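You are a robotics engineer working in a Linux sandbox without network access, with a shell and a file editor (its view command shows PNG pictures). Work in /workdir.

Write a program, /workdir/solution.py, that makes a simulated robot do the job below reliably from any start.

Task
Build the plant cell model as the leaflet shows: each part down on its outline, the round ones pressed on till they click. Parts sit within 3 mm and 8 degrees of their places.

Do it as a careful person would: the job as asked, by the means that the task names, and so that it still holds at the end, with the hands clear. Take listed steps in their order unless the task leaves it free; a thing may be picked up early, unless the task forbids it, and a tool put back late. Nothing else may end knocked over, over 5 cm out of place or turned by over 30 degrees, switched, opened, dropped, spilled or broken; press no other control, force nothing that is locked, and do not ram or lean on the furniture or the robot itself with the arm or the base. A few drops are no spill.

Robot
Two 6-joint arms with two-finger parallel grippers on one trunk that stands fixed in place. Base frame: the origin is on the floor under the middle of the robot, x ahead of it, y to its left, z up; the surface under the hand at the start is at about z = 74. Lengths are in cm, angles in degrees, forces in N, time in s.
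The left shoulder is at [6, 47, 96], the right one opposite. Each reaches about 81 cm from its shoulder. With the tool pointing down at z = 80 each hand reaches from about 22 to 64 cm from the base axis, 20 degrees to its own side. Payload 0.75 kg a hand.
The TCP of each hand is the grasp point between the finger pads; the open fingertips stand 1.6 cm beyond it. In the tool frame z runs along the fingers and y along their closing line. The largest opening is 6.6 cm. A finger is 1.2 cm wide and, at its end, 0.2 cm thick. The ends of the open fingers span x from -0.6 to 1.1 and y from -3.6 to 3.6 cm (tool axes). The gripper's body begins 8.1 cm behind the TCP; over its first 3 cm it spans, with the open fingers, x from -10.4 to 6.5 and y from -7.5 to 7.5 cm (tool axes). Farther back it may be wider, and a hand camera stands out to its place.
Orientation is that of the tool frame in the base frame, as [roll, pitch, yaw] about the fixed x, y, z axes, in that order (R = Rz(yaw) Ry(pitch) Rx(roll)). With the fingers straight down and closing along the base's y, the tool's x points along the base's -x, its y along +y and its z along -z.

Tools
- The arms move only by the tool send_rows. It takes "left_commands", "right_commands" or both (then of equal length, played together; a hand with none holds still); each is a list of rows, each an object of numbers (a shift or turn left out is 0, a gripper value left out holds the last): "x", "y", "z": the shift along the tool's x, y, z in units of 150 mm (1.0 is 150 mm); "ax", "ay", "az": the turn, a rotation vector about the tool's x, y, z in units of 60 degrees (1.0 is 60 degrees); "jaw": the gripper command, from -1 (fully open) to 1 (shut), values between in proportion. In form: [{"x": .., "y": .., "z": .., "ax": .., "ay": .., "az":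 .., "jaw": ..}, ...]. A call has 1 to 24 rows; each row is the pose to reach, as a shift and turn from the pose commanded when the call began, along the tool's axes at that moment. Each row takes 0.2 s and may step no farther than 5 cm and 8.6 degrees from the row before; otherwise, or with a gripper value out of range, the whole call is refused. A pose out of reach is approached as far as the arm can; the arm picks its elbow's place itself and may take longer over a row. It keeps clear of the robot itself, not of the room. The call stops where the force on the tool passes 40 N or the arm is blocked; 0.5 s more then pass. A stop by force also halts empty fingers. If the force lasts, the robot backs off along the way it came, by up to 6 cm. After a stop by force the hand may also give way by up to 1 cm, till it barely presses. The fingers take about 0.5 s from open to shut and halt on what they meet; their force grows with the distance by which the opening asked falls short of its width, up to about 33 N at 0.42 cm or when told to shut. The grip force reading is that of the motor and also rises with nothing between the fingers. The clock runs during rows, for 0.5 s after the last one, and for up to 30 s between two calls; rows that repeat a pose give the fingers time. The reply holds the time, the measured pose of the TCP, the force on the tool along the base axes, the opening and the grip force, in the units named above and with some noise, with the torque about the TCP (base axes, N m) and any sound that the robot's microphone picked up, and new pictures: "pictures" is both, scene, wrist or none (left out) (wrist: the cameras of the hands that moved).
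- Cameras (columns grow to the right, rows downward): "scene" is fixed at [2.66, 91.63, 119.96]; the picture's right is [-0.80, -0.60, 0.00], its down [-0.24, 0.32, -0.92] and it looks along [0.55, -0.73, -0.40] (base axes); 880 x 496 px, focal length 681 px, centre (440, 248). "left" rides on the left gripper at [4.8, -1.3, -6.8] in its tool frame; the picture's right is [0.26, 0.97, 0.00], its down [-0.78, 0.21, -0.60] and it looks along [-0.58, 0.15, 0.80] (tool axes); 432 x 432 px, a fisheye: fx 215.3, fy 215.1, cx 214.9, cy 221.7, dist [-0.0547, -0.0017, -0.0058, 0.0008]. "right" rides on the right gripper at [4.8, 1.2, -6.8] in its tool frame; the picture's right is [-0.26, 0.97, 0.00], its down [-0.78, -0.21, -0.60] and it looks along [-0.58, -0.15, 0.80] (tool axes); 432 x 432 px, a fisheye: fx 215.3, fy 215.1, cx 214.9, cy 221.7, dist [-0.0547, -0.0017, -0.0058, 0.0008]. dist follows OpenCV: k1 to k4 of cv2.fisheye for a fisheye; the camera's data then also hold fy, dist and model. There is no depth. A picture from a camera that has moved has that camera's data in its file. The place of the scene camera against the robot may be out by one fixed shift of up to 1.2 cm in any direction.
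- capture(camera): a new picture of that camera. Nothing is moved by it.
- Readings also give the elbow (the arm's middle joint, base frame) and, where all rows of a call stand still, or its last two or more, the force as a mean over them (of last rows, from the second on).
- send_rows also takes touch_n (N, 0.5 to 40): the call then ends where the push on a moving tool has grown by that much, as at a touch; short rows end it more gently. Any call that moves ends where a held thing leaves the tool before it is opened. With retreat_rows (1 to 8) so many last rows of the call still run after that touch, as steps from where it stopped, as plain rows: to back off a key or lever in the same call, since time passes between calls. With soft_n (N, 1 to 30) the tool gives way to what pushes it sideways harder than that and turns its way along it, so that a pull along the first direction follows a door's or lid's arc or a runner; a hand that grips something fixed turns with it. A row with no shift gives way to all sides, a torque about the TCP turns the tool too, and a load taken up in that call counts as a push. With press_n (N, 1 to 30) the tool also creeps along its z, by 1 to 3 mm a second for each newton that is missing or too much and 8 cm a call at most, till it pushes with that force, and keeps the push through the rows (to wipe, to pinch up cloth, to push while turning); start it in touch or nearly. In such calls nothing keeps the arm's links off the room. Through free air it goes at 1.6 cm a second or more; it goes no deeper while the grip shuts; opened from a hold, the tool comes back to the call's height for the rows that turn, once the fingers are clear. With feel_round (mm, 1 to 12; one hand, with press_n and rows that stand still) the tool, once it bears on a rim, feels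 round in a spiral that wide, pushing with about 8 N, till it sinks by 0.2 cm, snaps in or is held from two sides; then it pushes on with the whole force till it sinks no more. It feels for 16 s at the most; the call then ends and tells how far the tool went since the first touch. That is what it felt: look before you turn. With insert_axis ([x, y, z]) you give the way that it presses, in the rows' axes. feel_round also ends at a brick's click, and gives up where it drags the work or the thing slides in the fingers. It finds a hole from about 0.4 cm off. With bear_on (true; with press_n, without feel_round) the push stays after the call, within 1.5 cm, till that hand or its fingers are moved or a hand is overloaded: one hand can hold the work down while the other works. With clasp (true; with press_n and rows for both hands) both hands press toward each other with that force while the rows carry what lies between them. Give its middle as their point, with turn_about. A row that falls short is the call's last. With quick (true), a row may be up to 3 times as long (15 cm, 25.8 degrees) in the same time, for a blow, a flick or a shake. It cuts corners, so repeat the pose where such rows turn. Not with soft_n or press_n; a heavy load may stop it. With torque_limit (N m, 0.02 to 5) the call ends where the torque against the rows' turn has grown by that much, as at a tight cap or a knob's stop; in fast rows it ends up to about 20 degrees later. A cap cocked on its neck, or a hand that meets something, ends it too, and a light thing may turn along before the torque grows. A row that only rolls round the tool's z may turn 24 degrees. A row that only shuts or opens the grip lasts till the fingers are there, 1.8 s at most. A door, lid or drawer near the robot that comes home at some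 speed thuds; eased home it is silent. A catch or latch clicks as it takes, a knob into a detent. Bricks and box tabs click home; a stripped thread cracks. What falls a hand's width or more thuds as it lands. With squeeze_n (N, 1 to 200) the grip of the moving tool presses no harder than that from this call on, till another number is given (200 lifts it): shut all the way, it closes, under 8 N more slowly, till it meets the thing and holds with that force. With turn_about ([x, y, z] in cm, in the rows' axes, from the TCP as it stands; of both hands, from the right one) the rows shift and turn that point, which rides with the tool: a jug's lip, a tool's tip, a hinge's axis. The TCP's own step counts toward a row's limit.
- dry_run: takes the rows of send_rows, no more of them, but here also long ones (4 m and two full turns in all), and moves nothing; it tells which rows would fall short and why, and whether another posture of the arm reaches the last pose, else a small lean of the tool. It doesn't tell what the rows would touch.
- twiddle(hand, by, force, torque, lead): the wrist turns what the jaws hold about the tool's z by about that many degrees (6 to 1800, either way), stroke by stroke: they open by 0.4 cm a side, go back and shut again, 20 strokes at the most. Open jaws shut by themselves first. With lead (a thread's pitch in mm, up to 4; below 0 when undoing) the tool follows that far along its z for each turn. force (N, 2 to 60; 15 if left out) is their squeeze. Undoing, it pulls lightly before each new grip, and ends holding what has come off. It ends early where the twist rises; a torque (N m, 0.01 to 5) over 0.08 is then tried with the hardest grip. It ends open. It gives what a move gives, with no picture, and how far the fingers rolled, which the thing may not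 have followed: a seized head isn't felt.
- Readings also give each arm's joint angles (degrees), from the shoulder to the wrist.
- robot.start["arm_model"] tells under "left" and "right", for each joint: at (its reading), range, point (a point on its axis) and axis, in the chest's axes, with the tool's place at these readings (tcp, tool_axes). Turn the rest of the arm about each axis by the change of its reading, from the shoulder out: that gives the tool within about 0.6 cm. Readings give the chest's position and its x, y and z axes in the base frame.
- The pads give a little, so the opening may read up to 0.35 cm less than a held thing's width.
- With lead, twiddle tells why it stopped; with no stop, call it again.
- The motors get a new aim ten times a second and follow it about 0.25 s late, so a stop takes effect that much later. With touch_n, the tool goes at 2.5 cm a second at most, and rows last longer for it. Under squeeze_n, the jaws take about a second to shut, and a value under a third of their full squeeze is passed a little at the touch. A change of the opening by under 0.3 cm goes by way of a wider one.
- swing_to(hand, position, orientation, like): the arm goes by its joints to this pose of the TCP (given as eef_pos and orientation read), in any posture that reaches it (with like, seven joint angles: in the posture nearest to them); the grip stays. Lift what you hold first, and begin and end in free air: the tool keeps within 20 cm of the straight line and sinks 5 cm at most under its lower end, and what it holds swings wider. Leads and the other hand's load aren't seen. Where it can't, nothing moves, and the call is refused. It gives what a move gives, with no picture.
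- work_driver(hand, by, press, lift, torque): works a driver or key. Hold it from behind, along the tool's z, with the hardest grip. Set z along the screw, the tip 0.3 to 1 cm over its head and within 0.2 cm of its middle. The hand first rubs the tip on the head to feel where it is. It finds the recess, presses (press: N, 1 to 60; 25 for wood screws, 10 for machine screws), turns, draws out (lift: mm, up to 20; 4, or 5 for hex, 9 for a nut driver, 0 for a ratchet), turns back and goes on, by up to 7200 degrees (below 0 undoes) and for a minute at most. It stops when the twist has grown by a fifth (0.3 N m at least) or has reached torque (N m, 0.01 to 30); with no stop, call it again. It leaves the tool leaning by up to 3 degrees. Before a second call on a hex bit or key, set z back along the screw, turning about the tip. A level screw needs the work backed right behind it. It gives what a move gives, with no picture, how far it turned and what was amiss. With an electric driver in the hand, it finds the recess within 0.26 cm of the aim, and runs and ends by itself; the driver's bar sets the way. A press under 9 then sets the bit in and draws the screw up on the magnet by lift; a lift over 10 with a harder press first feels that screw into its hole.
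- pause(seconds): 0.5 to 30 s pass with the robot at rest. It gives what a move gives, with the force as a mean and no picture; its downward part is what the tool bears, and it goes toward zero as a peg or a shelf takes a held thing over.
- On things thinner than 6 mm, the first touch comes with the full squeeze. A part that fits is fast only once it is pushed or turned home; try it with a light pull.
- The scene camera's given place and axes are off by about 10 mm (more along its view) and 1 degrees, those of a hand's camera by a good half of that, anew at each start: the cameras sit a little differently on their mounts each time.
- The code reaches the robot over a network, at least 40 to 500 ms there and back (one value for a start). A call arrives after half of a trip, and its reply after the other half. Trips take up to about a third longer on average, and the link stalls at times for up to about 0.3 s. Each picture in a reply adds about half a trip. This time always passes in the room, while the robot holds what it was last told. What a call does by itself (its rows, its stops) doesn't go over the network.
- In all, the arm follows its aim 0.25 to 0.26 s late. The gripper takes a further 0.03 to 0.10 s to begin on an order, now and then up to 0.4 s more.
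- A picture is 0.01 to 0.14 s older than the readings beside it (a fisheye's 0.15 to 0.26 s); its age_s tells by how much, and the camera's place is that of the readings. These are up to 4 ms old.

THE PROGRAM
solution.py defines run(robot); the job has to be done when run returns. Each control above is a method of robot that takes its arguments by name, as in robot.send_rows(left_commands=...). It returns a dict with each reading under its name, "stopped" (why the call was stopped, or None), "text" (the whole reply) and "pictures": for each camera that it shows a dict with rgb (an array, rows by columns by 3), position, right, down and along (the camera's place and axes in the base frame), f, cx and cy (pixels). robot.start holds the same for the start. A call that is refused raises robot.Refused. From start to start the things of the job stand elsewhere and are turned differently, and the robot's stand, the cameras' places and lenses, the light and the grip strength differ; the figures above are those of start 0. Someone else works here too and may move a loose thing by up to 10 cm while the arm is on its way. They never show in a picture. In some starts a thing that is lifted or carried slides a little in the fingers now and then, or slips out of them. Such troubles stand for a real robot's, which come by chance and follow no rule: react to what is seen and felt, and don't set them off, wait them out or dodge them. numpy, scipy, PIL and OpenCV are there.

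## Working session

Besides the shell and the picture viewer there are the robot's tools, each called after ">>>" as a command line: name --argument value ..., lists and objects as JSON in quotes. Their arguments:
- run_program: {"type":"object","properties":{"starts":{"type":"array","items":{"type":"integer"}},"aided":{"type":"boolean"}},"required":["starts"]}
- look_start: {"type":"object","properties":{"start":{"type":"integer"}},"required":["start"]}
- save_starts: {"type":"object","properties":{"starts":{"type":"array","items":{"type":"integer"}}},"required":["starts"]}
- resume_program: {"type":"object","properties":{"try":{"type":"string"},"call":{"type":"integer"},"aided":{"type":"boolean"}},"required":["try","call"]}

Start 0 reads:
clock: 0.0
left_eef_pos: [33.47, 36.82, 100.6]
left_orientation: [179.8, -0.4, 179.9]
left_wrist_force: [0.0, -0.5, -0.3]
left_wrist_torque: [0.02, 0.03, 0.0]
left_finger_gap: 6.6
left_finger_force: 0.1
left_joint angles: [20.4, -11.1, 0.0, 112.7, -0.1, 78.9, 20.3]
left_elbow: [6.38, 46.87, 126.82]
right_eef_pos: [35.38, 0.62, 95.42]
right_orientation: [-179.2, -0.5, 180.0]
right_wrist_force: [-0.6, -0.2, 0.0]
right_wrist_torque: [0.05, -0.01, -0.02]
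right_finger_gap: 6.6
right_finger_force: 0.2
right_joint angles: [58.3, 49.1, 0.0, 32.8, 0.0, 99.1, 58.3]
right_elbow: [19.99, -24.35, 111.3]
chest position: [-0.01, 0.01, 95.99]
chest axes: [[1.0, -0.0002, 0.0], [0.0002, 1.0, 0.0], [0.0, 0.0, 1.0]]
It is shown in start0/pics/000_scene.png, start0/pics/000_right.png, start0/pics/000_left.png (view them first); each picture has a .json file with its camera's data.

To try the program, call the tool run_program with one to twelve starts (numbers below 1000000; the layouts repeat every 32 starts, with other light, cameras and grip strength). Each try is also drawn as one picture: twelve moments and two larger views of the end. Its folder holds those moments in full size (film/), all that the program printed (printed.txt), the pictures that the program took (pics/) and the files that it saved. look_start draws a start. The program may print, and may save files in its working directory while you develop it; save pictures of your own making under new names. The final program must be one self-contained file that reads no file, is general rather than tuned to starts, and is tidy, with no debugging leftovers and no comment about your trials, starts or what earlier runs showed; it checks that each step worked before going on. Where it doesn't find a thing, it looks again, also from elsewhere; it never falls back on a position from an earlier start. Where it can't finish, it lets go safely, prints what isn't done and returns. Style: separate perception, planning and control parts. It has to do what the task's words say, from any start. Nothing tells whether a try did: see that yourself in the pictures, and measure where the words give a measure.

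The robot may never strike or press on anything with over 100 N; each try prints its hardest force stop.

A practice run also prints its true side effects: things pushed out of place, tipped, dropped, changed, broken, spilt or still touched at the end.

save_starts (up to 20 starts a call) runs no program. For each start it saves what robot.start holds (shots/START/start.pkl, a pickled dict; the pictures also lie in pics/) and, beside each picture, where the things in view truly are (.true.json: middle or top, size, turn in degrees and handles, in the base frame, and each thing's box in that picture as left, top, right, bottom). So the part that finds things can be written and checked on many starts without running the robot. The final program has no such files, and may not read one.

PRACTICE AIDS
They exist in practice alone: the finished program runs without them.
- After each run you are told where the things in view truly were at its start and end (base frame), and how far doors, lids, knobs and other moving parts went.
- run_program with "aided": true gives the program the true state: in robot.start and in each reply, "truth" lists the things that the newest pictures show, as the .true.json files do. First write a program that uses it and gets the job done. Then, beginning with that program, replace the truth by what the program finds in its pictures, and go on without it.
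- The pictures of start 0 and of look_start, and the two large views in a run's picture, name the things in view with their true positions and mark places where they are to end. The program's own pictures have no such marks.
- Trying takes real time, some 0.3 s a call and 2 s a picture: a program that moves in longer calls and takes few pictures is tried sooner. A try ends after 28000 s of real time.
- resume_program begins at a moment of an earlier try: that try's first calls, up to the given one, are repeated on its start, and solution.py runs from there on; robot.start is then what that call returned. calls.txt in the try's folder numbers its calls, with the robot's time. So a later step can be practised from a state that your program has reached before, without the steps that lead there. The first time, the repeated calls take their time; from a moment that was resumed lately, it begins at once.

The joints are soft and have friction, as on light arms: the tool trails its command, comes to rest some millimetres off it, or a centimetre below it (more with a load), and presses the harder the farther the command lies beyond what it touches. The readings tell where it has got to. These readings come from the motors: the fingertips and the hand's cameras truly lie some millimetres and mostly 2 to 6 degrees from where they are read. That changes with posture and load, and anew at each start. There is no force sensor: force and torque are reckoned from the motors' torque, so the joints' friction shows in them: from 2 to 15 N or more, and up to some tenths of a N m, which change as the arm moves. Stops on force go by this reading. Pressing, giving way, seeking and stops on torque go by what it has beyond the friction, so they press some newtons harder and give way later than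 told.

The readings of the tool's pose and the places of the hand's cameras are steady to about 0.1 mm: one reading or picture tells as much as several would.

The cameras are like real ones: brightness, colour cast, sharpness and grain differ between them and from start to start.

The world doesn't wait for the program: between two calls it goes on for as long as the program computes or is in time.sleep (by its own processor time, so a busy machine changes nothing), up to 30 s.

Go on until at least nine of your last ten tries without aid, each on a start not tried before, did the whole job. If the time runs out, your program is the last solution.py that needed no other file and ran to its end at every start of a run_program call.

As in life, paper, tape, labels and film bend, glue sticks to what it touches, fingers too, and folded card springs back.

```bash
cd /workdir; ls -laR . | head -50; for f in start0/pics/*.json; do echo $f; cat $f; echo; done; nproc; free -g; python3 -c "import cv2, scipy, numpy; print(cv2.__version__, scipy.__version__, numpy.__version__)"; python3 --version
```

```text
.:
total 16
drwxr-xr-x  4 agent agent 4096 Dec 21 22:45 .
drwxr-xr-x 22 root  root  4096 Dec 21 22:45 ..
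drwxr-xr-x  2 agent agent 4096 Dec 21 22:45 pics
drwxr-xr-x  3 agent agent 4096 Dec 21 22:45 start0

./pics:
total 8
drwxr-xr-x 2 agent agent 4096 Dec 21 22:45 .
drwxr-xr-x 4 agent agent 4096 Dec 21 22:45 ..

./start0:
total 12
drwxr-xr-x 3 agent agent 4096 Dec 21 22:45 .
drwxr-xr-x 4 agent agent 4096 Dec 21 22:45 ..
drwxr-xr-x 2 agent agent 4096 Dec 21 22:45 pics

./start0/pics:
total 1112
drwxr-xr-x 2 agent agent   4096 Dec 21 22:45 .
drwxr-xr-x 3 agent agent   4096 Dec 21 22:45 ..
-rw-r--r-- 1 agent agent    273 Jan  1  1970 000_left.json
-rw-r--r-- 1 agent agent 243745 Jan  1  1970 000_left.png
-rw-r--r-- 1 agent agent    275 Jan  1  1970 000_right.json
-rw-r--r-- 1 agent agent 252594 Jan  1  1970 000_right.png
-rw-r--r-- 1 agent agent    196 Jan  1  1970 000_scene.json
-rw-r--r-- 1 agent agent 616283 Jan  1  1970 000_scene.png
start0/pics/000_left.json
{"position": [28.79, 35.5, 107.42], "right": [-0.2549, 0.9669, 0.0066], "down": [0.7801, 0.2016, 0.5923], "along": [0.5713, 0.1562, -0.8057], "f": 215.3, "cx": 214.9, "cy": 221.7, "fy": 215.1, "dist": [-0.0547, -0.0017, -0.0058, 0.0008], "model": "fisheye", "age_s": 0.181}
start0/pics/000_right.json
{"position": [30.67, 1.87, 102.22], "right": [0.2555, 0.9667, -0.0144], "down": [0.7809, -0.1974, 0.5928], "along": [0.5701, -0.1627, -0.8053], "f": 215.3, "cx": 214.9, "cy": 221.7, "fy": 215.1, "dist": [-0.0547, -0.0017, -0.0058, 0.0008], "model": "fisheye", "age_s": 0.222}
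start0/pics/000_scene.json
{"position": [2.66, 91.63, 119.96], "right": [-0.8018, -0.5976, 0.0], "down": [-0.2395, 0.3214, -0.9161], "along": [0.5475, -0.7346, -0.4008], "f": 681.4, "cx": 440.0, "cy": 248.0, "age_s": 0.034}
2
               total        used        free      shared  buff/cache   available
Mem:               3           0           3           0           0           3
Swap:              0           0           0
4.12.0 1.16.1 2.3.5
Python 3.13.15
```

View /workdir/start0/pics/000_scene.png

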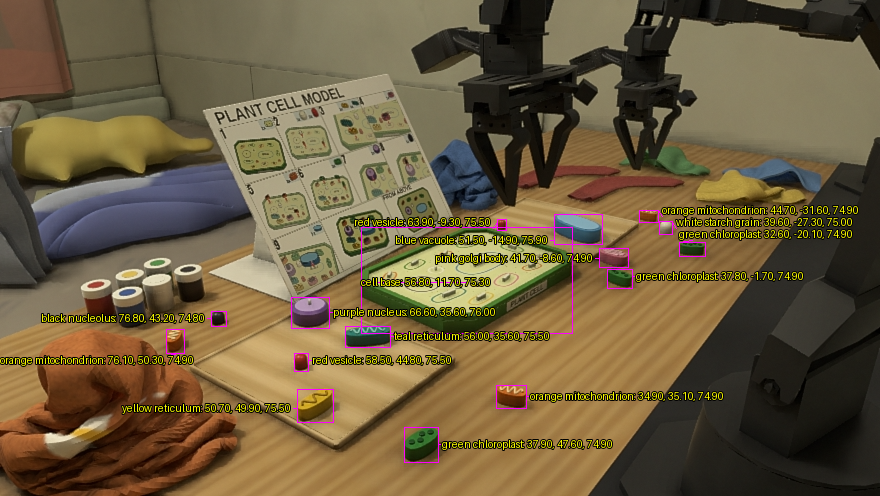

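View /workdir/start0/pics/000_right.png

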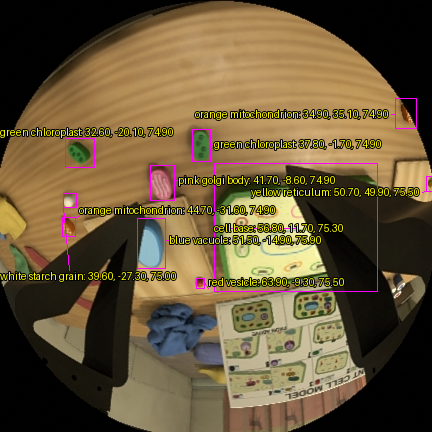

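View /workdir/start0/pics/000_left.png

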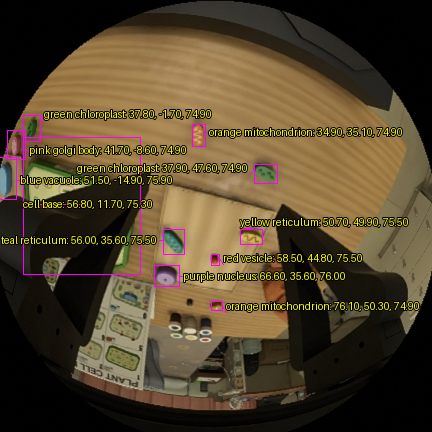

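>>> save_starts --starts '[0,1,2,3,4,5,6,7,8,9,10,11,12,13,14,15]'

```text
shots/0: start.pkl, pics/000_scene.true.json, pics/000_right.true.json, pics/000_left.true.json
shots/1: start.pkl, pics/000_scene.true.json, pics/000_right.true.json, pics/000_left.true.json
shots/2: start.pkl, pics/000_scene.true.json, pics/000_right.true.json, pics/000_left.true.json
shots/3: start.pkl, pics/000_scene.true.json, pics/000_right.true.json, pics/000_left.true.json
shots/4: start.pkl, pics/000_scene.true.json, pics/000_right.true.json, pics/000_left.true.json
shots/5: start.pkl, pics/000_scene.true.json, pics/000_right.true.json, pics/000_left.true.json
shots/6: start.pkl, pics/000_scene.true.json, pics/000_right.true.json, pics/000_left.true.json
shots/7: start.pkl, pics/000_scene.true.json, pics/000_right.true.json, pics/000_left.true.json
shots/8: start.pkl, pics/000_scene.true.json, pics/000_right.true.json, pics/000_left.true.json
shots/9: start.pkl, pics/000_scene.true.json, pics/000_right.true.json, pics/000_left.true.json
shots/10: start.pkl, pics/000_scene.true.json, pics/000_right.true.json, pics/000_left.true.json
shots/11: start.pkl, pics/000_scene.true.json, pics/000_right.true.json, pics/000_left.true.json
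shots/12: start.pkl, pics/000_scene.true.json, pics/000_right.true.json, pics/000_left.true.json
shots/13: start.pkl, pics/000_scene.true.json, pics/000_right.true.json, pics/000_left.true.json
shots/14: start.pkl, pics/000_scene.true.json, pics/000_right.true.json, pics/000_left.true.json
shots/15: start.pkl, pics/000_scene.true.json, pics/000_right.true.json, pics/000_left.true.json
```

>>> look_start --start 1

```text
clock: 0.0
left_eef_pos: [45.92, 34.07, 100.1]
left_orientation: [179.7, -0.7, 179.9]
left_wrist_force: [-1.2, 0.3, 0.0]
left_wrist_torque: [0.01, 0.03, -0.01]
left_finger_gap: 6.63
left_finger_force: 0.0
left_joint angles: [18.0, 12.8, 0.0, 84.5, 0.0, 83.4, 17.8]
left_elbow: [18.0, 42.98, 123.91]
right_eef_pos: [28.37, -6.03, 106.87]
right_orientation: [-179.5, -0.4, -179.8]
right_wrist_force: [0.2, -0.7, -0.5]
right_wrist_torque: [0.01, 0.01, 0.03]
right_finger_gap: 6.59
right_finger_force: 0.0
right_joint angles: [61.3, 23.6, 0.0, 55.4, 0.2, 101.7, 61.1]
right_elbow: [14.33, -31.86, 120.97]
chest position: [0.0, -0.01, 95.99]
chest axes: [[1.0, 0.0, 0.0], [0.0, 1.0, 0.0], [0.0, 0.0, 1.0]]
pictures: runs/002_start1/pics/000_scene.png, runs/002_start1/pics/000_right.png, runs/002_start1/pics/000_left.png
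```

```bash
cd /workdir; ls shots/0 shots/0/pics; cat shots/0/pics/000_scene.true.json; echo; python3 -c "
import pickle
s=pickle.load(open('shots/0/start.pkl','rb'))
for k,v in s.items():
    if k=='pictures':
        for c,p in v.items(): print(c,{a:(b if a!='rgb' else b.shape) for a,b in p.items()})
    else: print(k,repr(v))
"; pip list 2>/dev/null
```

```text
shots/0:
pics
start.pkl

shots/0/pics:
000_left.json
000_left.png
000_left.true.json
000_right.json
000_right.png
000_right.true.json
000_scene.json
000_scene.png
000_scene.true.json
{"time_s": 0.0, "things": [{"name": "cell base", "centre": [56.8, 11.7, 75.3], "size": [30.0, 22.0, 2.7], "yaw": -95.0, "tilt": 0, "foot_top_z": [74.0, 76.7], "box": [361, 227, 572, 333]}, {"name": "blue vacuole", "centre": [51.5, -14.9, 75.9], "size": [9.6, 5.2, 2.6], "yaw": 162.0, "tilt": 0, "foot_top_z": [74.6, 77.2], "box": [554, 214, 602, 244]}, {"name": "green chloroplast", "centre": [37.8, -1.7, 74.9], "size": [4.0, 2.1, 1.8], "yaw": -10.0, "tilt": 0, "foot_top_z": [74.0, 75.8], "box": [607, 269, 632, 288]}, {"name": "green chloroplast", "centre": [37.9, 47.6, 74.9], "size": [4.0, 2.1, 1.8], "yaw": 82.0, "tilt": 0, "foot_top_z": [74.0, 75.8], "box": [404, 427, 438, 462]}, {"name": "green chloroplast", "centre": [32.6, -20.1, 74.9], "size": [4.0, 2.1, 1.8], "yaw": -150.0, "tilt": 0, "foot_top_z": [74.0, 75.8], "box": [679, 242, 705, 256]}, {"name": "orange mitochondrion", "centre": [34.9, 35.1, 74.9], "size": [3.3, 1.7, 1.8], "yaw": -164.0, "tilt": 0, "foot_top_z": [74.0, 75.8], "box": [496, 385, 526, 408]}, {"name": "orange mitochondrion", "centre": [44.7, -31.6, 74.9], "size": [3.3, 1.7, 1.8], "yaw": 8.0, "tilt": 0, "foot_top_z": [74.0, 75.8], "box": [639, 210, 658, 222]}, {"name": "orange mitochondrion", "centre": [76.1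, 50.3, 74.9], "size": [3.3, 1.7, 1.8], "yaw": -48.0, "tilt": 0, "foot_top_z": [74.0, 75.8], "box": [166, 329, 184, 353]}, {"name": "pink golgi body", "centre": [41.7, -8.6, 74.9], "size": [4.7, 2.7, 1.9], "yaw": 176.0, "tilt": 0, "foot_top_z": [74.0, 75.9], "box": [599, 248, 628, 267]}, {"name": "teal reticulum", "centre": [56.0, 35.6, 75.5], "size": [5.7, 2.2, 1.9], "yaw": -133.0, "tilt": 0, "foot_top_z": [74.6, 76.5], "box": [345, 326, 390, 347]}, {"name": "yellow reticulum", "centre": [50.7, 49.9, 75.5], "size": [4.4, 1.9, 1.8], "yaw": -93.0, "tilt": 0, "foot_top_z": [74.6, 76.4], "box": [297, 389, 333, 422]}, {"name": "purple nucleus", "centre": [66.6, 35.6, 76.0], "size": [5.0, 5.0, 2.9], "yaw": 31.0, "tilt": 0, "foot_top_z": [74.6, 77.5], "box": [291, 297, 329, 328]}, {"name": "red vesicle", "centre": [58.5, 44.8, 75.5], "size": [1.6, 1.6, 1.8], "yaw": -76.0, "tilt": 0, "foot_top_z": [74.6, 76.4], "box": [294, 353, 308, 371]}, {"name": "red vesicle", "centre": [63.9, -9.3, 75.5], "size": [1.6, 1.6, 1.8], "yaw": 47.0, "tilt": 0, "foot_top_z": [74.6, 76.4], "box": [497, 219, 506, 230]}, {"name": "white starch grain", "centre": [39.6, -27.3, 75.0], "size": [2.2, 2.2, 2.0], "yaw": -90.0, "tilt": 0, "foot_top_z": [74.0, 76.0], "box": [659, 221, 672, 234]}, {"name": "black nucleolus", "centre": [76.8, 43.2, 74.8], "size": [1.8, 1.8, 1.7], "yaw": -83.0, "tilt": 0, "foot_top_z": [74.0, 75.7], "box": [211, 311, 226, 326]}]}
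stopped None
text 'clock: 0.0\nleft_eef_pos: [33.47, 36.82, 100.6]\nleft_orientation: [179.8, -0.4, 179.9]\nleft_wrist_force: [0.0, -0.5, -0.3]\nleft_wrist_torque: [0.02, 0.03, 0.0]\nleft_finger_gap: 6.6\nleft_finger_force: 0.1\nleft_joint angles: [20.4, -11.1, 0.0, 112.7, -0.1, 78.9, 20.3]\nleft_elbow: [6.38, 46.87, 126.82]\nright_eef_pos: [35.38, 0.62, 95.42]\nright_orientation: [-179.2, -0.5, 180.0]\nright_wrist_force: [-0.6, -0.2, 0.0]\nright_wrist_torque: [0.05, -0.01, -0.02]\nright_finger_gap: 6.6\nright_finger_force: 0.2\nright_joint angles: [58.3, 49.1, 0.0, 32.8, 0.0, 99.1, 58.3]\nright_elbow: [19.99, -24.35, 111.3]\nchest position: [-0.01, 0.01, 95.99]\nchest axes: [[1.0, -0.0002, 0.0], [0.0002, 1.0, 0.0], [0.0, 0.0, 1.0]]'
clock 0.0
left_eef_pos [33.47, 36.82, 100.6]
left_orientation [179.8, -0.4, 179.9]
left_wrist_force [0.0, -0.5, -0.3]
left_wrist_torque [0.02, 0.03, 0.0]
left_finger_gap 6.6
left_finger_force 0.1
left_joint angles [20.4, -11.1, 0.0, 112.7, -0.1, 78.9, 20.3]
left_elbow [6.38, 46.87, 126.82]
right_eef_pos [35.38, 0.62, 95.42]
right_orientation [-179.2, -0.5, 180.0]
right_wrist_force [-0.6, -0.2, 0.0]
right_wrist_torque [0.05, -0.01, -0.02]
right_finger_gap 6.6
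right_finger_force 0.2
right_joint angles [58.3, 49.1, 0.0, 32.8, 0.0, 99.1, 58.3]
right_elbow [19.99, -24.35, 111.3]
chest position [-0.01, 0.01, 95.99]
chest axes [[1.0, -0.0002, 0.0], [0.0002, 1.0, 0.0], [0.0, 0.0, 1.0]]
scene {'position': array([  2.66,  91.63, 119.96]), 'right': array([-0.8018, -0.5976,  0.    ]), 'down': array([-0.2395,  0.3214, -0.9161]), 'along': array([ 0.5475, -0.7346, -0.4008]), 'f': 681.4, 'cx': 440.0, 'cy': 248.0, 'age_s': 0.034, 'rgb': (496, 880, 3)}
right {'position': array([ 30.67,   1.87, 102.22]), 'right': array([ 0.2555,  0.9667, -0.0144]), 'down': array([ 0.7809, -0.1974,  0.5928]), 'along': array([ 0.5701, -0.1627, -0.8053]), 'f': 215.3, 'cx': 214.9, 'cy': 221.7, 'fy': 215.1, 'dist': array([-0.0547, -0.0017, -0.0058,  0.0008]), 'model': 'fisheye', 'age_s': 0.222, 'rgb': (432, 432, 3)}
left {'position': array([ 28.79,  35.5 , 107.42]), 'right': array([-0.2549,  0.9669,  0.0066]), 'down': array([0.7801, 0.2016, 0.5923]), 'along': array([ 0.5713,  0.1562, -0.8057]), 'f': 215.3, 'cx': 214.9, 'cy': 221.7, 'fy': 215.1, 'dist': array([-0.0547, -0.0017, -0.0058,  0.0008]), 'model': 'fisheye', 'age_s': 0.181, 'rgb': (432, 432, 3)}
arm_model {'left': {'at': [20.4, -11.11, 0.0, 112.66, -0.08, 78.94, 20.31], 'range': [[-175.0, 175.0], [-104.0, 70.0], [0.0, 0.0], [2.0, 178.0], [-175.0, 175.0], [-105.0, 126.0], [-175.0, 175.0]], 'point': [[6.0, 47.0, -4.8], [6.0, 47.0, 0.0], [6.0, 47.0, 0.0], [6.06, 46.98, 30.59], [24.42, 40.15, 26.58], [33.61, 36.73, 24.58], [33.53, 36.78, 14.11]], 'axis': [[0.0, 0.0, -1.0], [0.3486, 0.9373, 0.0], [0.0, 0.0, 0.0], [0.3486, 0.9373, 0.0], [-0.9183, 0.3416, 0.2001], [0.3489, 0.9372, 0.0014], [0.0074, -0.0042, 1.0]], 'slides': [False, False, False, False, False, False, False], 'tcp': [33.47, 36.82, 4.61], 'tool_axes':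 [[-1.0, 0.0011, 0.0066], [0.0011, 1.0, 0.0042], [-0.0066, 0.0042, -1.0]]}, 'right': {'at': [58.34, 49.09, 0.0, 32.75, 0.02, 99.08, 58.25], 'range': [[-175.0, 175.0], [-104.0, 70.0], [0.0, 0.0], [2.0, 178.0], [-175.0, 175.0], [-105.0, 126.0], [-175.0, 175.0]], 'point': [[6.0, -47.0, -4.81], [6.0, -47.0, 0.0], [6.0, -47.0, 0.0], [19.95, -24.38, 15.15], [30.34, -7.53, 17.99], [35.53, 0.89, 19.4], [35.44, 0.75, 8.93]], 'axis': [[0.0, 0.0, 1.0], [-0.8512, 0.5249, 0.0], [0.0, 0.0, 0.0], [-0.8512, 0.5249, 0.0], [0.5196, 0.8425, 0.1419], [-0.8512, 0.5249, 0.0003], [-0.0087, -0.0136, -0.9999]], 'slides': [False, False, False, False, False, False, False], 'tcp': [35.37, 0.62, -0.57], 'tool_axes': [[-1.0, -0.0007, 0.0079], [-0.0008, 0.9999, -0.0136], [-0.0079, -0.0136, -0.9999]]}}
```

View /workdir/runs/002_start1/pics/000_scene.png

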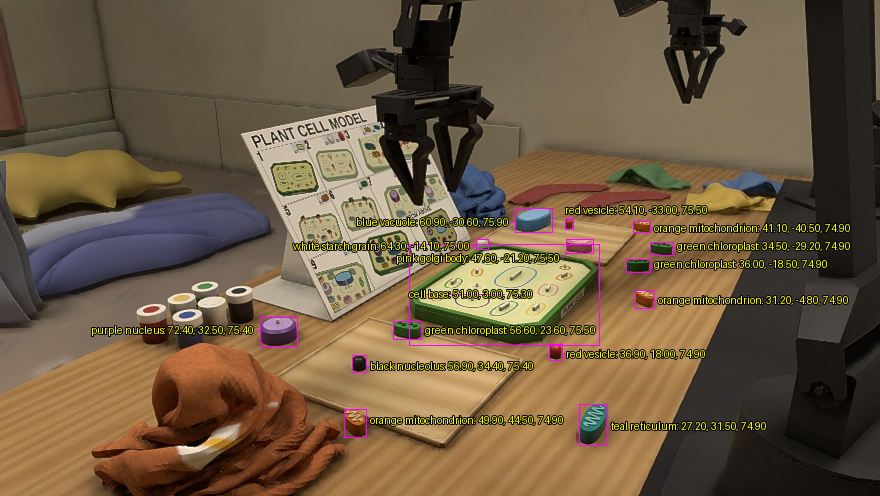

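View /workdir/shots/0/pics/000_scene.png

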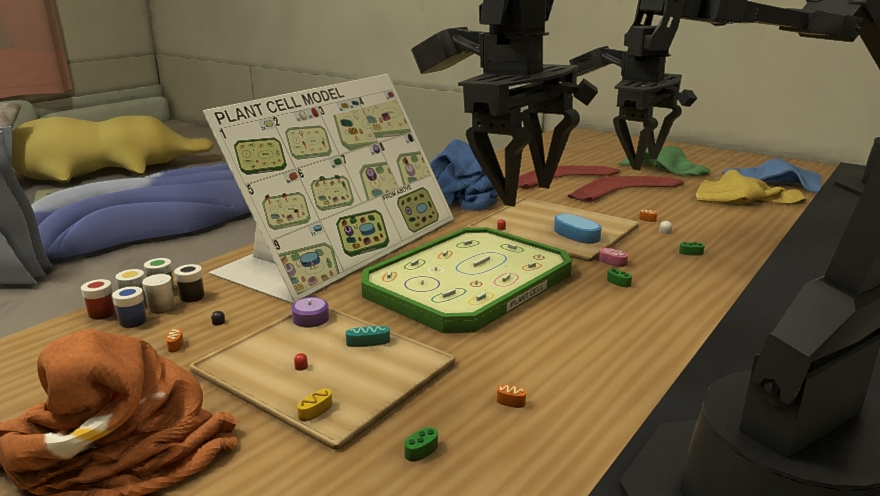

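```bash
cd /workdir; mkdir -p v; python3 -c "
import cv2
im=cv2.imread('shots/0/pics/000_scene.png')
cv2.imwrite('v/a.png',cv2.resize(im[60:345,190:590],None,fx=3.5,fy=3.5,interpolation=cv2.INTER_CUBIC))
ims=[cv2.imread(f'shots/{i}/pics/000_scene.png') for i in range(2,8)]
import numpy as np
cv2.imwrite('v/b.png',np.vstack([np.hstack(ims[i:i+2]) for i in (0,2,4)]))
"
python3 - <<'E'
import json,glob
for s in range(16):
    d={}
    for c in ['scene','left','right']:
        for t in json.load(open(f'/workdir/shots/{s}/pics/000_{c}.true.json'))['things']:
            d[(t['name'],tuple(t['centre']))]=t
    print(s,len(d))
    print('  '+'; '.join(f"{t['name'].split()[0][:3]}{t['name'].split()[1][:4]} {t['centre'][0]:.0f},{t['centre'][1]:.0f},{t['foot_top_z'][0]} y{t['yaw']:.0f}"+(f" T{t['tilt']}" if t['tilt'] else '') for t in d.values()))
    if s in (0,1,2,3,4): print({t['name']:t['size'] for t in d.values()})
E
```

```text
0 16
  celbase 57,12,74.0 y-95; bluvacu 52,-15,74.6 y162; grechlo 38,-2,74.0 y-10; grechlo 38,48,74.0 y82; grechlo 33,-20,74.0 y-150; oramito 35,35,74.0 y-164; oramito 45,-32,74.0 y8; oramito 76,50,74.0 y-48; pingolg 42,-9,74.0 y176; teareti 56,36,74.6 y-133; yelreti 51,50,74.6 y-93; purnucl 67,36,74.6 y31; redvesi 58,45,74.6 y-76; redvesi 64,-9,74.6 y47; whistar 40,-27,74.0 y-90; blanucl 77,43,74.0 y-83
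{'cell base': [30.0, 22.0, 2.7], 'blue vacuole': [9.6, 5.2, 2.6], 'green chloroplast': [4.0, 2.1, 1.8], 'orange mitochondrion': [3.3, 1.7, 1.8], 'pink golgi body': [4.7, 2.7, 1.9], 'teal reticulum': [5.7, 2.2, 1.9], 'yellow reticulum': [4.4, 1.9, 1.8], 'purple nucleus': [5.0, 5.0, 2.9], 'red vesicle': [1.6, 1.6, 1.8], 'white starch grain': [2.2, 2.2, 2.0], 'black nucleolus': [1.8, 1.8, 1.7]}
1 16
  celbase 51,3,74.0 y-90; bluvacu 61,-31,74.6 y81; grechlo 34,-29,74.0 y-179; grechlo 57,24,74.6 y9; grechlo 36,-18,74.0 y33; oramito 31,-5,74.0 y148; oramito 41,-40,74.0 y1; oramito 50,44,74.0 y155; pingolg 48,-21,74.6 y19; teareti 27,32,74.0 y-89; yelreti 67,48,74.0 y65; purnucl 72,32,74.0 y89; redvesi 37,18,74.0 y-103; redvesi 54,-33,74.6 y-137; whistar 64,-14,74.0 y-156; blanucl 57,34,74.6 y162
{'cell base': [30.0, 22.0, 2.7], 'blue vacuole': [9.6, 5.2, 2.6], 'green chloroplast': [4.0, 2.1, 1.8], 'orange mitochondrion': [3.3, 1.7, 1.8], 'pink golgi body': [4.7, 2.7, 1.9], 'teal reticulum': [5.7, 2.2, 1.9], 'yellow reticulum': [4.4, 1.9, 1.8], 'purple nucleus': [5.0, 5.0, 2.9], 'red vesicle': [1.6, 1.6, 1.8], 'white starch grain': [2.2, 2.2, 2.0], 'black nucleolus': [1.8, 1.8, 1.7]}
2 16
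  celbase 48,3,74.0 y-176; bluvacu 55,-32,74.6 y-9; grechlo 39,-40,74.0 y-137; grechlo 35,22,74.0 y142; grechlo 35,-14,74.0 y156; oramito 57,44,74.0 y6; oramito 48,-43,74.0 y-64; oramito 68,37,74.0 y-102; pingolg 48,-13,74.0 y17; teareti 52,36,74.6 y57; yelreti 37,40,74.0 y-130; purnucl 55,26,74.6 y-105; redvesi 54,18,74.0 y18; redvesi 34,-20,74.0 y-175; whistar 37,-34,74.0 y109; blanucl 44,35,74.6 y-88
{'cell base': [30.0, 22.0, 2.7], 'blue vacuole': [9.6, 5.2, 2.6], 'green chloroplast': [4.0, 2.1, 1.8], 'orange mitochondrion': [3.3, 1.7, 1.8], 'pink golgi body': [4.7, 2.7, 1.9], 'teal reticulum': [5.7, 2.2, 1.9], 'yellow reticulum': [4.4, 1.9, 1.8], 'purple nucleus': [5.0, 5.0, 2.9], 'red vesicle': [1.6, 1.6, 1.8], 'white starch grain': [2.2, 2.2, 2.0], 'black nucleolus': [1.8, 1.8, 1.7]}
3 16
  celbase 42,0,74.0 y-10; bluvacu 52,-30,74.6 y-67; grechlo 44,-44,74.0 y-156; grechlo 41,38,74.6 y-87; grechlo 58,-18,74.6 y-32; oramito 64,17,74.0 y-104; oramito 42,-31,74.6 y121; oramito 34,26,74.0 y136; pingolg 65,-40,74.0 y86; teareti 45,26,74.6 y-26; yelreti 69,32,74.0 y-77; purnucl 69,42,74.0 y-18; redvesi 52,30,74.6 y-33; redvesi 64,-12,74.0 y-62; whistar 37,-18,74.0 y74; blanucl 56,25,74.6 y-34
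{'cell base': [30.0, 22.0, 2.7], 'blue vacuole': [9.6, 5.2, 2.6], 'green chloroplast': [4.0, 2.1, 1.8], 'orange mitochondrion': [3.3, 1.7, 1.8], 'pink golgi body': [4.7, 2.7, 1.9], 'teal reticulum': [5.7, 2.2, 1.9], 'yellow reticulum': [4.4, 1.9, 1.8], 'purple nucleus': [5.0, 5.0, 2.9], 'red vesicle': [1.6, 1.6, 1.8], 'white starch grain': [2.2, 2.2, 2.0], 'black nucleolus': [1.8, 1.8, 1.7]}
4 16
  celbase 51,-7,74.0 y-90; bluvacu 61,-40,74.6 y-88; grechlo 31,-38,74.0 y-11; grechlo 52,26,74.6 y119; grechlo 35,-18,74.0 y-126; oramito 34,19,74.0 y-99; oramito 30,-31,74.0 y-99; oramito 45,15,74.6 y132; pingolg 41,-51,74.0 y15; teareti 43,27,74.6 y-88; yelreti 30,12,74.0 y53; purnucl 60,25,74.6 y126; redvesi 48,32,74.6 y-170; redvesi 66,-22,74.0 y92; whistar 52,-28,74.6 y-48; blanucl 47,24,74.6 y152
{'cell base': [30.0, 22.0, 2.7], 'blue vacuole': [9.6, 5.2, 2.6], 'green chloroplast': [4.0, 2.1, 1.8], 'orange mitochondrion': [3.3, 1.7, 1.8], 'pink golgi body': [4.7, 2.7, 1.9], 'teal reticulum': [5.7, 2.2, 1.9], 'yellow reticulum': [4.4, 1.9, 1.8], 'purple nucleus': [5.0, 5.0, 2.9], 'red vesicle': [1.6, 1.6, 1.8], 'white starch grain': [2.2, 2.2, 2.0], 'black nucleolus': [1.8, 1.8, 1.7]}
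5 16
  celbase 45,7,74.0 y-175; bluvacu 53,-33,74.6 y159; grechlo 34,-17,74.0 y-5; grechlo 43,25,74.6 y102; grechlo 60,-24,74.6 y109; oramito 35,32,74.0 y130; oramito 35,-34,74.0 y-133; oramito 69,35,74.0 y-52; pingolg 35,-41,74.0 y155; teareti 37,49,74.0 y134; yelreti 47,26,74.6 y-102; purnucl 46,40,74.6 y-101; redvesi 64,20,74.0 y124; redvesi 64,-12,74.0 y8; whistar 63,-41,74.0 y-136; blanucl 47,34,74.6 y-123
6 16
  celbase 52,-18,74.0 y87; bluvacu 57,-52,74.6 y-5; grechlo 36,-33,74.0 y-153; grechlo 28,12,74.0 y47; grechlo 60,-42,74.6 y5; oramito 37,27,74.0 y57; oramito 37,-23,74.0 y-77; oramito 33,-8,74.0 y-56; pingolg 25,-37,74.0 y88; teareti 62,15,74.6 y-80; yelreti 35,5,74.0 y-160; purnucl 69,11,74.0 y-161; redvesi 46,31,74.0 y-112; redvesi 52,-62,74.0 y-4; whistar 44,-48,74.6 y106; blanucl 56,8,74.6 y-30
7 16
  celbase 51,2,74.0 y-90; bluvacu 60,-30,74.6 y82; grechlo 32,4,74.0 y114; grechlo 59,34,74.6 y156; grechlo 31,-35,74.0 y-61; oramito 49,41,74.6 y-27; oramito 41,-40,74.0 y62; oramito 25,25,74.0 y31; pingolg 32,-11,74.0 y90; teareti 43,51,74.0 y-98; yelreti 39,44,74.0 y86; purnucl 60,28,74.6 y-90; redvesi 37,10,74.0 y-65; redvesi 56,-17,74.6 y97; whistar 69,-39,74.0 y-50; blanucl 46,26,74.6 y-42
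8 16
  celbase 48,-1,74.0 y-171; bluvacu 59,-26,74.6 y-38; grechlo 43,-43,74.0 y75; grechlo 49,33,74.6 y151; grechlo 43,-25,74.6 y-44; oramito 60,39,74.6 y-121; oramito 30,-27,74.0 y-8; oramito 49,20,74.0 y-162; pingolg 32,-36,74.0 y-40; teareti 70,43,74.0 y-72; yelreti 30,16,74.0 y15; purnucl 68,30,74.0 y-40; redvesi 24,25,74.0 y92; redvesi 38,-20,74.0 y156; whistar 51,-25,74.6 y26; blanucl 62,24,74.6 y-45
9 16
  celbase 48,4,74.0 y-157; bluvacu 59,-30,74.6 y-8; grechlo 42,-18,74.6 y-6; grechlo 48,24,74.6 y-14; grechlo 50,-43,74.0 y148; oramito 47,38,74.6 y-103; oramito 34,-42,74.0 y-52; oramito 36,24,74.0 y106; pingolg 48,-30,74.6 y112; teareti 60,40,74.6 y-71; yelreti 31,25,74.0 y-58; purnucl 72,33,74.0 y17; redvesi 74,27,74.0 y-161; redvesi 32,-25,74.0 y-66; whistar 33,-16,74.0 y157; blanucl 54,40,74.6 y129
10 16
  celbase 53,-7,74.0 y-94; bluvacu 57,-42,74.6 y-5; grechlo 60,-34,74.6 y-51; grechlo 50,17,74.6 y-113; grechlo 65,-52,74.0 y58; oramito 69,18,74.0 y-48; oramito 41,-50,74.0 y55; oramito 59,24,74.6 y-8; pingolg 57,-29,74.6 y9; teareti 48,27,74.6 y-173; yelreti 74,24,74.0 y-107; purnucl 28,16,74.0 y-117; redvesi 55,24,74.6 y160; redvesi 34,-44,74.0 y110; whistar 33,-31,74.0 y41; blanucl 36,-14,74.0 y-26
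11 16
  celbase 40,-1,74.0 y-90; bluvacu 57,-36,74.6 y-5; grechlo 55,-24,74.6 y-143; grechlo 52,19,74.6 y-157; grechlo 49,-20,74.0 y-10; oramito 42,21,74.6 y-165; oramito 48,-48,74.0 y165; oramito 49,32,74.6 y80; pingolg 25,-33,74.0 y175; teareti 43,33,74.6 y-70; yelreti 42,46,74.0 y117; purnucl 61,35,74.6 y92; redvesi 49,-26,74.6 y-90; whistar 67,-32,74.0 y108; blanucl 47,21,74.6 y-43; parboar 52,28,74.0 y-90
12 16
  celbase 52,3,74.0 y-92; bluvacu 56,-41,74.0 y-2; grechlo 30,-32,74.0 y31; grechlo 30,13,74.0 y131; grechlo 57,-25,74.6 y78; oramito 28,25,74.0 y-167; oramito 44,-40,74.0 y-156; oramito 55,40,74.6 y50; pingolg 55,-34,74.6 y4; teareti 57,30,74.6 y119; yelreti 42,27,74.6 y83; purnucl 67,32,74.0 y-168; redvesi 34,36,74.0 y71; redvesi 60,-17,74.6 y173; whistar 31,5,74.0 y-31; blanucl 47,34,74.6 y50
13 16
  celbase 49,1,74.0 y-89; bluvacu 60,-22,74.6 y-103; grechlo 30,-31,74.0 y-68; grechlo 38,45,74.0 y63; grechlo 50,-45,74.0 y-16; oramito 28,31,74.0 y142; oramito 39,-41,74.0 y130; oramito 58,35,74.6 y110; pingolg 59,-33,74.6 y74; teareti 58,28,74.6 y87; yelreti 43,45,74.0 y-21; purnucl 52,33,74.6 y-177; redvesi 66,34,74.0 y166; redvesi 55,-31,74.6 y80; whistar 50,-22,74.6 y-114; blanucl 30,11,74.0 y140
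14 16
  celbase 53,7,74.0 y-89; bluvacu 44,-18,74.6 y90; grechlo 35,-14,74.0 y-120; grechlo 74,35,74.0 y64; grechlo 39,-34,74.0 y130; oramito 33,32,74.0 y-10; oramito 60,-40,74.0 y102; oramito 49,43,74.6 y103; pingolg 50,-20,74.6 y-89; teareti 53,32,74.6 y-103; yelreti 24,32,74.0 y-22; purnucl 35,14,74.0 y128; redvesi 61,35,74.6 y157; redvesi 29,-18,74.0 y-116; whistar 49,-36,74.0 y-38; blanucl 62,26,74.0 y-140
15 16
  celbase 53,4,74.0 y-92; bluvacu 31,-29,74.0 y-121; grechlo 43,-18,74.6 y-165; grechlo 31,13,74.0 y-7; grechlo 31,-17,74.0 y73; oramito 36,20,74.0 y-100; oramito 66,-31,74.0 y-83; oramito 48,32,74.6 y74; pingolg 59,-40,74.0 y89; teareti 29,36,74.0 y9; yelreti 25,25,74.0 y161; purnucl 74,35,74.0 y-66; redvesi 53,38,74.6 y-14; redvesi 63,-38,74.0 y-112; whistar 37,-13,74.0 y172; blanucl 37,6,74.0 y-176
```

View /workdir/v/a.png

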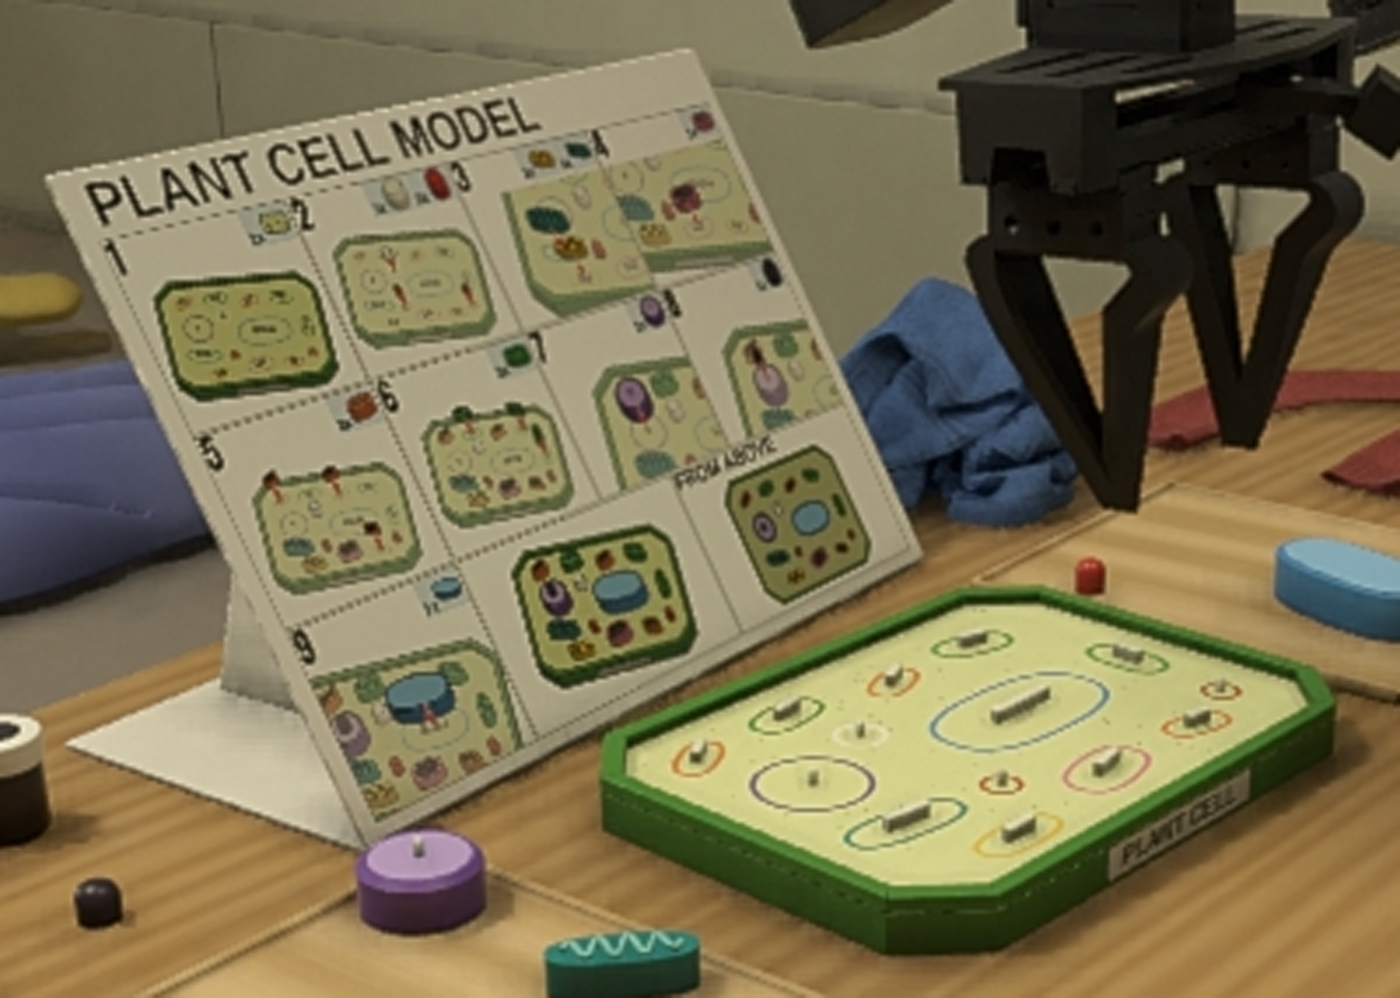

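View /workdir/v/b.png

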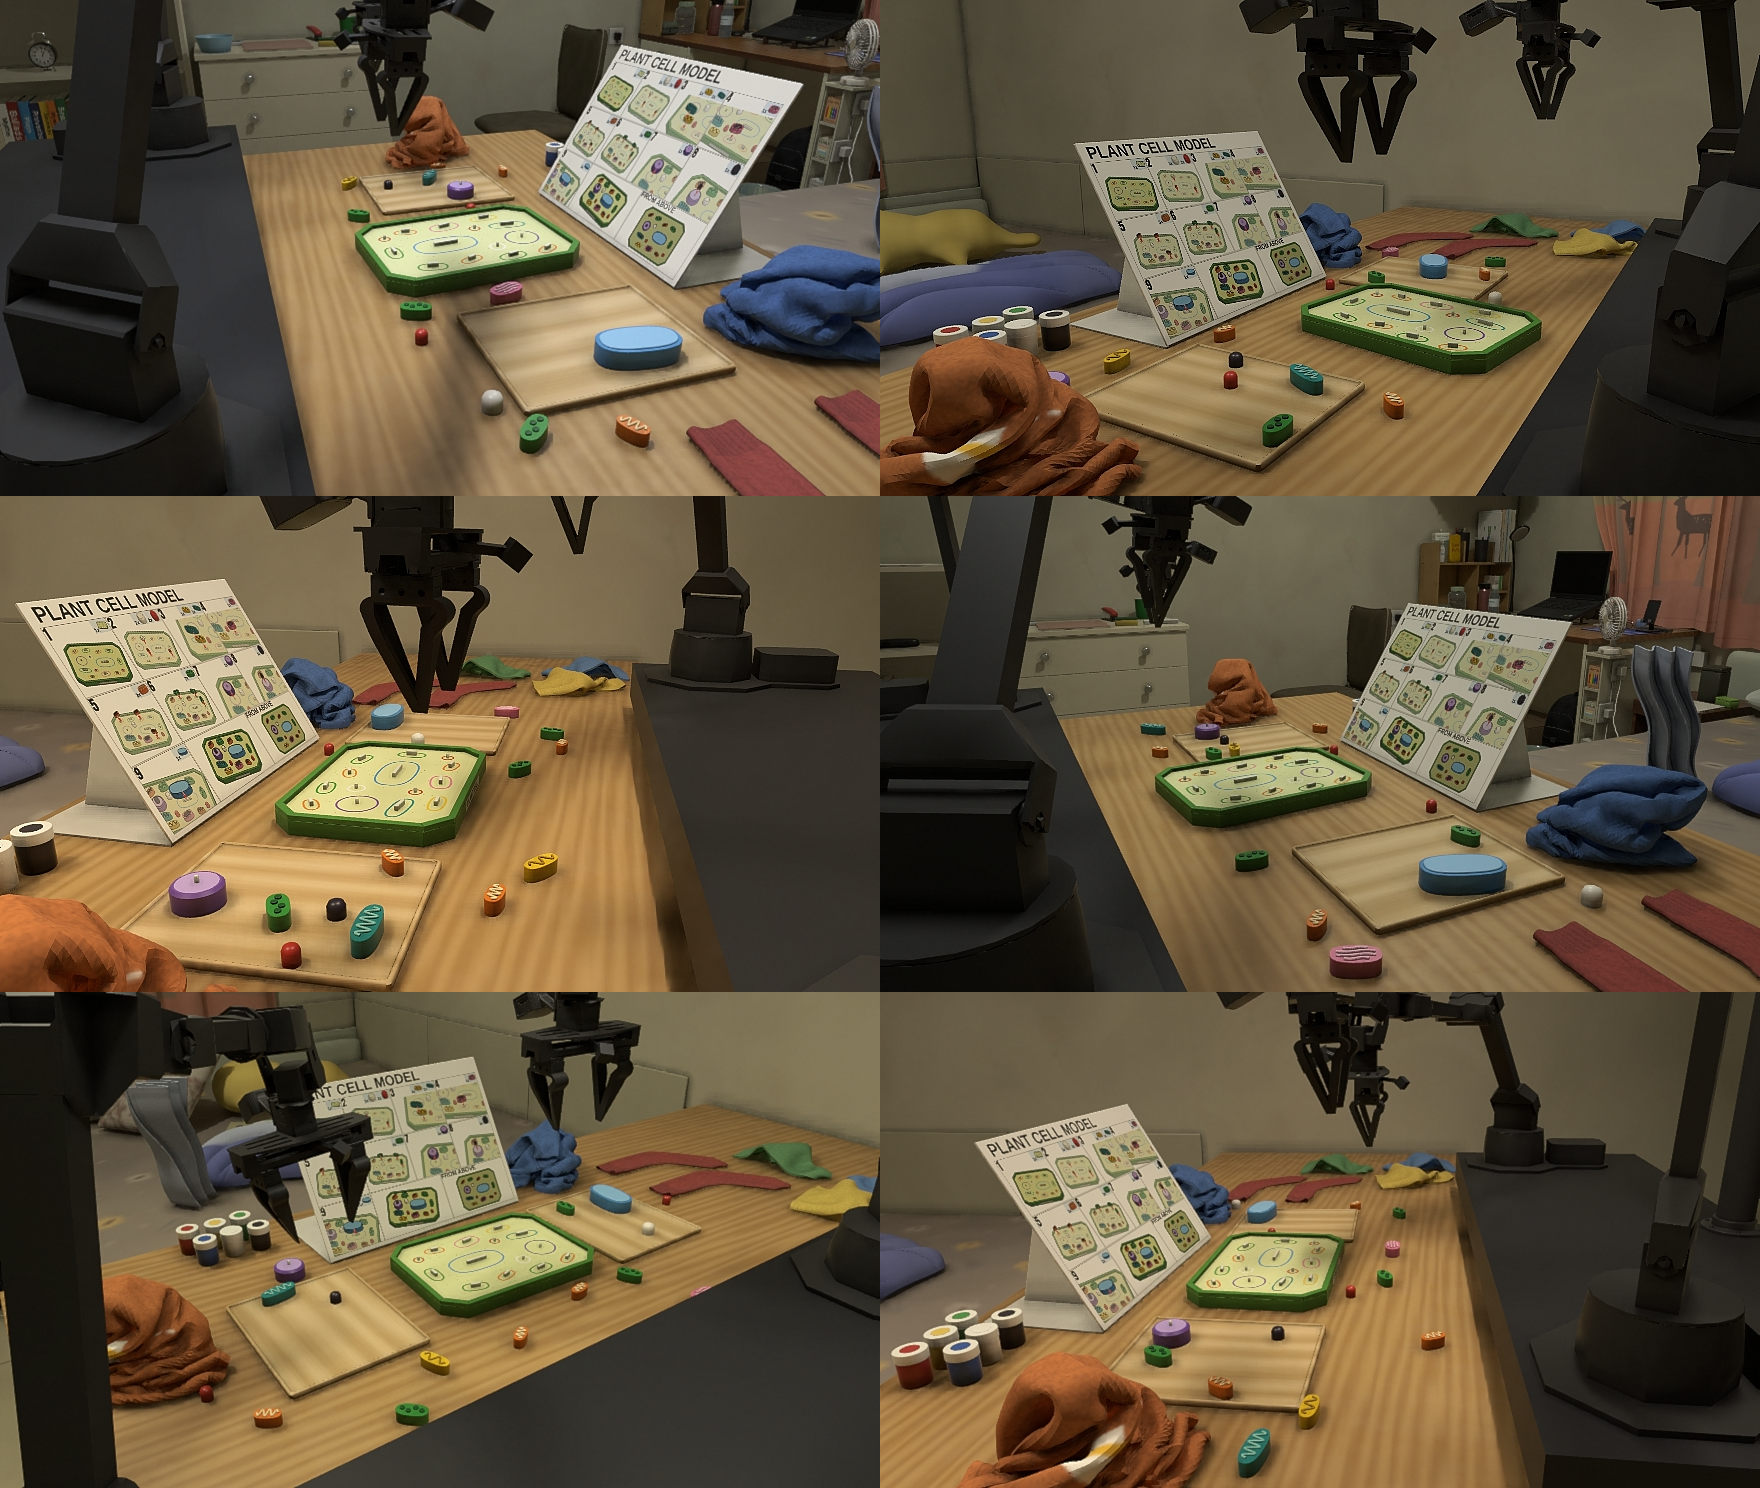

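```bash
cd /workdir; mkdir -p dev; cat > dev/xlib.py <<'E'
import numpy as np, pickle, time
from scipy.spatial.transform import Rotation as Rot
def rpy(a): return Rot.from_euler('xyz',a,degrees=True).as_matrix()
def down(yaw=0,tilt=0):
    # yaw: heading of the camera's view (tool -x); tilt>0 leans fingers toward that heading
    return Rot.from_euler('z',yaw,degrees=True).as_matrix()@Rot.from_euler('y',-tilt,degrees=True).as_matrix()@np.diag([-1.,1,-1])
class X:
    def __init__(s,robot):
        s.r=robot; s.last=robot.start; s.log=[('start',None,robot.start)]
    def pose(s,h): return np.array(s.last[h+'_eef_pos']),rpy(s.last[h+'_orientation'])
    def call(s,name,tag=None,**k):
        t=time.time()
        s.last=getattr(s.r,name)(**k); s.log.append((tag,(name,k),s.last)); s.dt=time.time()-t
        return s.last
    def rel(s,h,dp,dR=None,jaw=None,step=3.0,hold=0,tag=None,**k):
        p,R=s.pose(h)
        d=R.T@np.array(dp,float); w=np.zeros(3) if dR is None else R.T@Rot.from_matrix(dR).as_rotvec(degrees=True)
        n=int(max(1,np.ceil(np.linalg.norm(d)/step),np.ceil(np.linalg.norm(w)/8)))
        rows=[]
        for i in list(range(1,n+1))+[n]*hold:
            f=i/n; row=dict(zip(['x','y','z','ax','ay','az'],map(float,np.r_[d*f/15,w*f/60])))
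            if jaw is not None: row['jaw']=jaw
            rows.append(row)
        return s.call('send_rows',tag,**{h+'_commands':rows},**k)
    def go(s,h,pos,R=None,jaw=None,it=1,tag=None,pictures=None,**k):
        for i in range(it):
            p,R0=s.pose(h)
            kk=dict(k)
            if pictures and i==it-1: kk['pictures']=pictures
            s.rel(h,np.array(pos)-p,None if R is None else R@R0.T,jaw,tag=tag,**kk)
            p,R0=s.pose(h)
            print(tag,h,'err',np.round(p-pos,2),np.round(Rot.from_matrix(R0@R.T).as_rotvec(degrees=True),1) if R is not None else '',s.last[h+'_wrist_force'],s.last['stopped'],'t',s.last['clock'],round(s.dt,1))
        return s.last
    def shot(s,h,tag=None):
        return s.call('capture',tag,camera=h)
    def save(s,n='log.pkl'): pickle.dump(s.log,open(n,'wb'))
E
cat > dev/e1.py <<'E'
def run(robot):
    import os
    print(os.getcwd(), [a for a in dir(robot) if not a.startswith('_')])
    x=X(robot)
    try:
        x.go('right',[30,-30,100],down(0),it=2,tag='park')
        print(x.last['text'])
        x.go('left',[44,12,92],down(-35),it=3,tag='a'); x.shot('left','a'); print(x.last['text'], x.last.keys())
        x.go('left',[46,10,84],down(-35),it=2,tag='b'); x.shot('left','b')
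        x.go('left',[46,5,86],down(-35,20),it=2,tag='c'); x.shot('left','c')
        x.go('left',[48,10,82],down(-90),it=2,tag='d'); x.shot('left','d')
        x.go('left',[50,5,86],down(-170),it=2,tag='e'); x.shot('left','e')
        x.go('left',[50,3,86],down(145,-30),it=2,tag='f'); x.shot('left','f'); x.shot('scene','f')
        x.go('left',[50,10,80],down(145,-30),it=2,tag='g'); x.shot('left','g')
        x.go('left',[52,-3,82],down(145,-35),it=2,tag='h'); x.shot('left','h')
        x.go('left',[40,15,90],down(60),it=2,tag='i'); x.shot('left','i')
        x.go('left',[40,15,80],down(0),it=2,tag='j'); x.shot('left','j')
        for j in (1,0.5,0,-0.5,-1):
            x.rel('left',[0,0,0],jaw=j,tag='jaw',pictures='wrist'); print(j,x.last['left_finger_gap'],x.last['left_finger_force'],x.last['clock'])
        for d in ([.1,0,0],)*6+([-.1,0,0],)*6+([0,.1,0],)*6+([0,-.1,0],)*6+([0,0,.1],)*6+([0,0,-.1],)*6:
            x.rel('left',d,tag='small'); print(d,x.last['left_eef_pos'],x.last['left_orientation'],x.last['left_wrist_force'],x.last['left_joint angles'])
    finally:
        x.save()
E
cat dev/xlib.py dev/e1.py > solution.py
```

```text
(no output)
```

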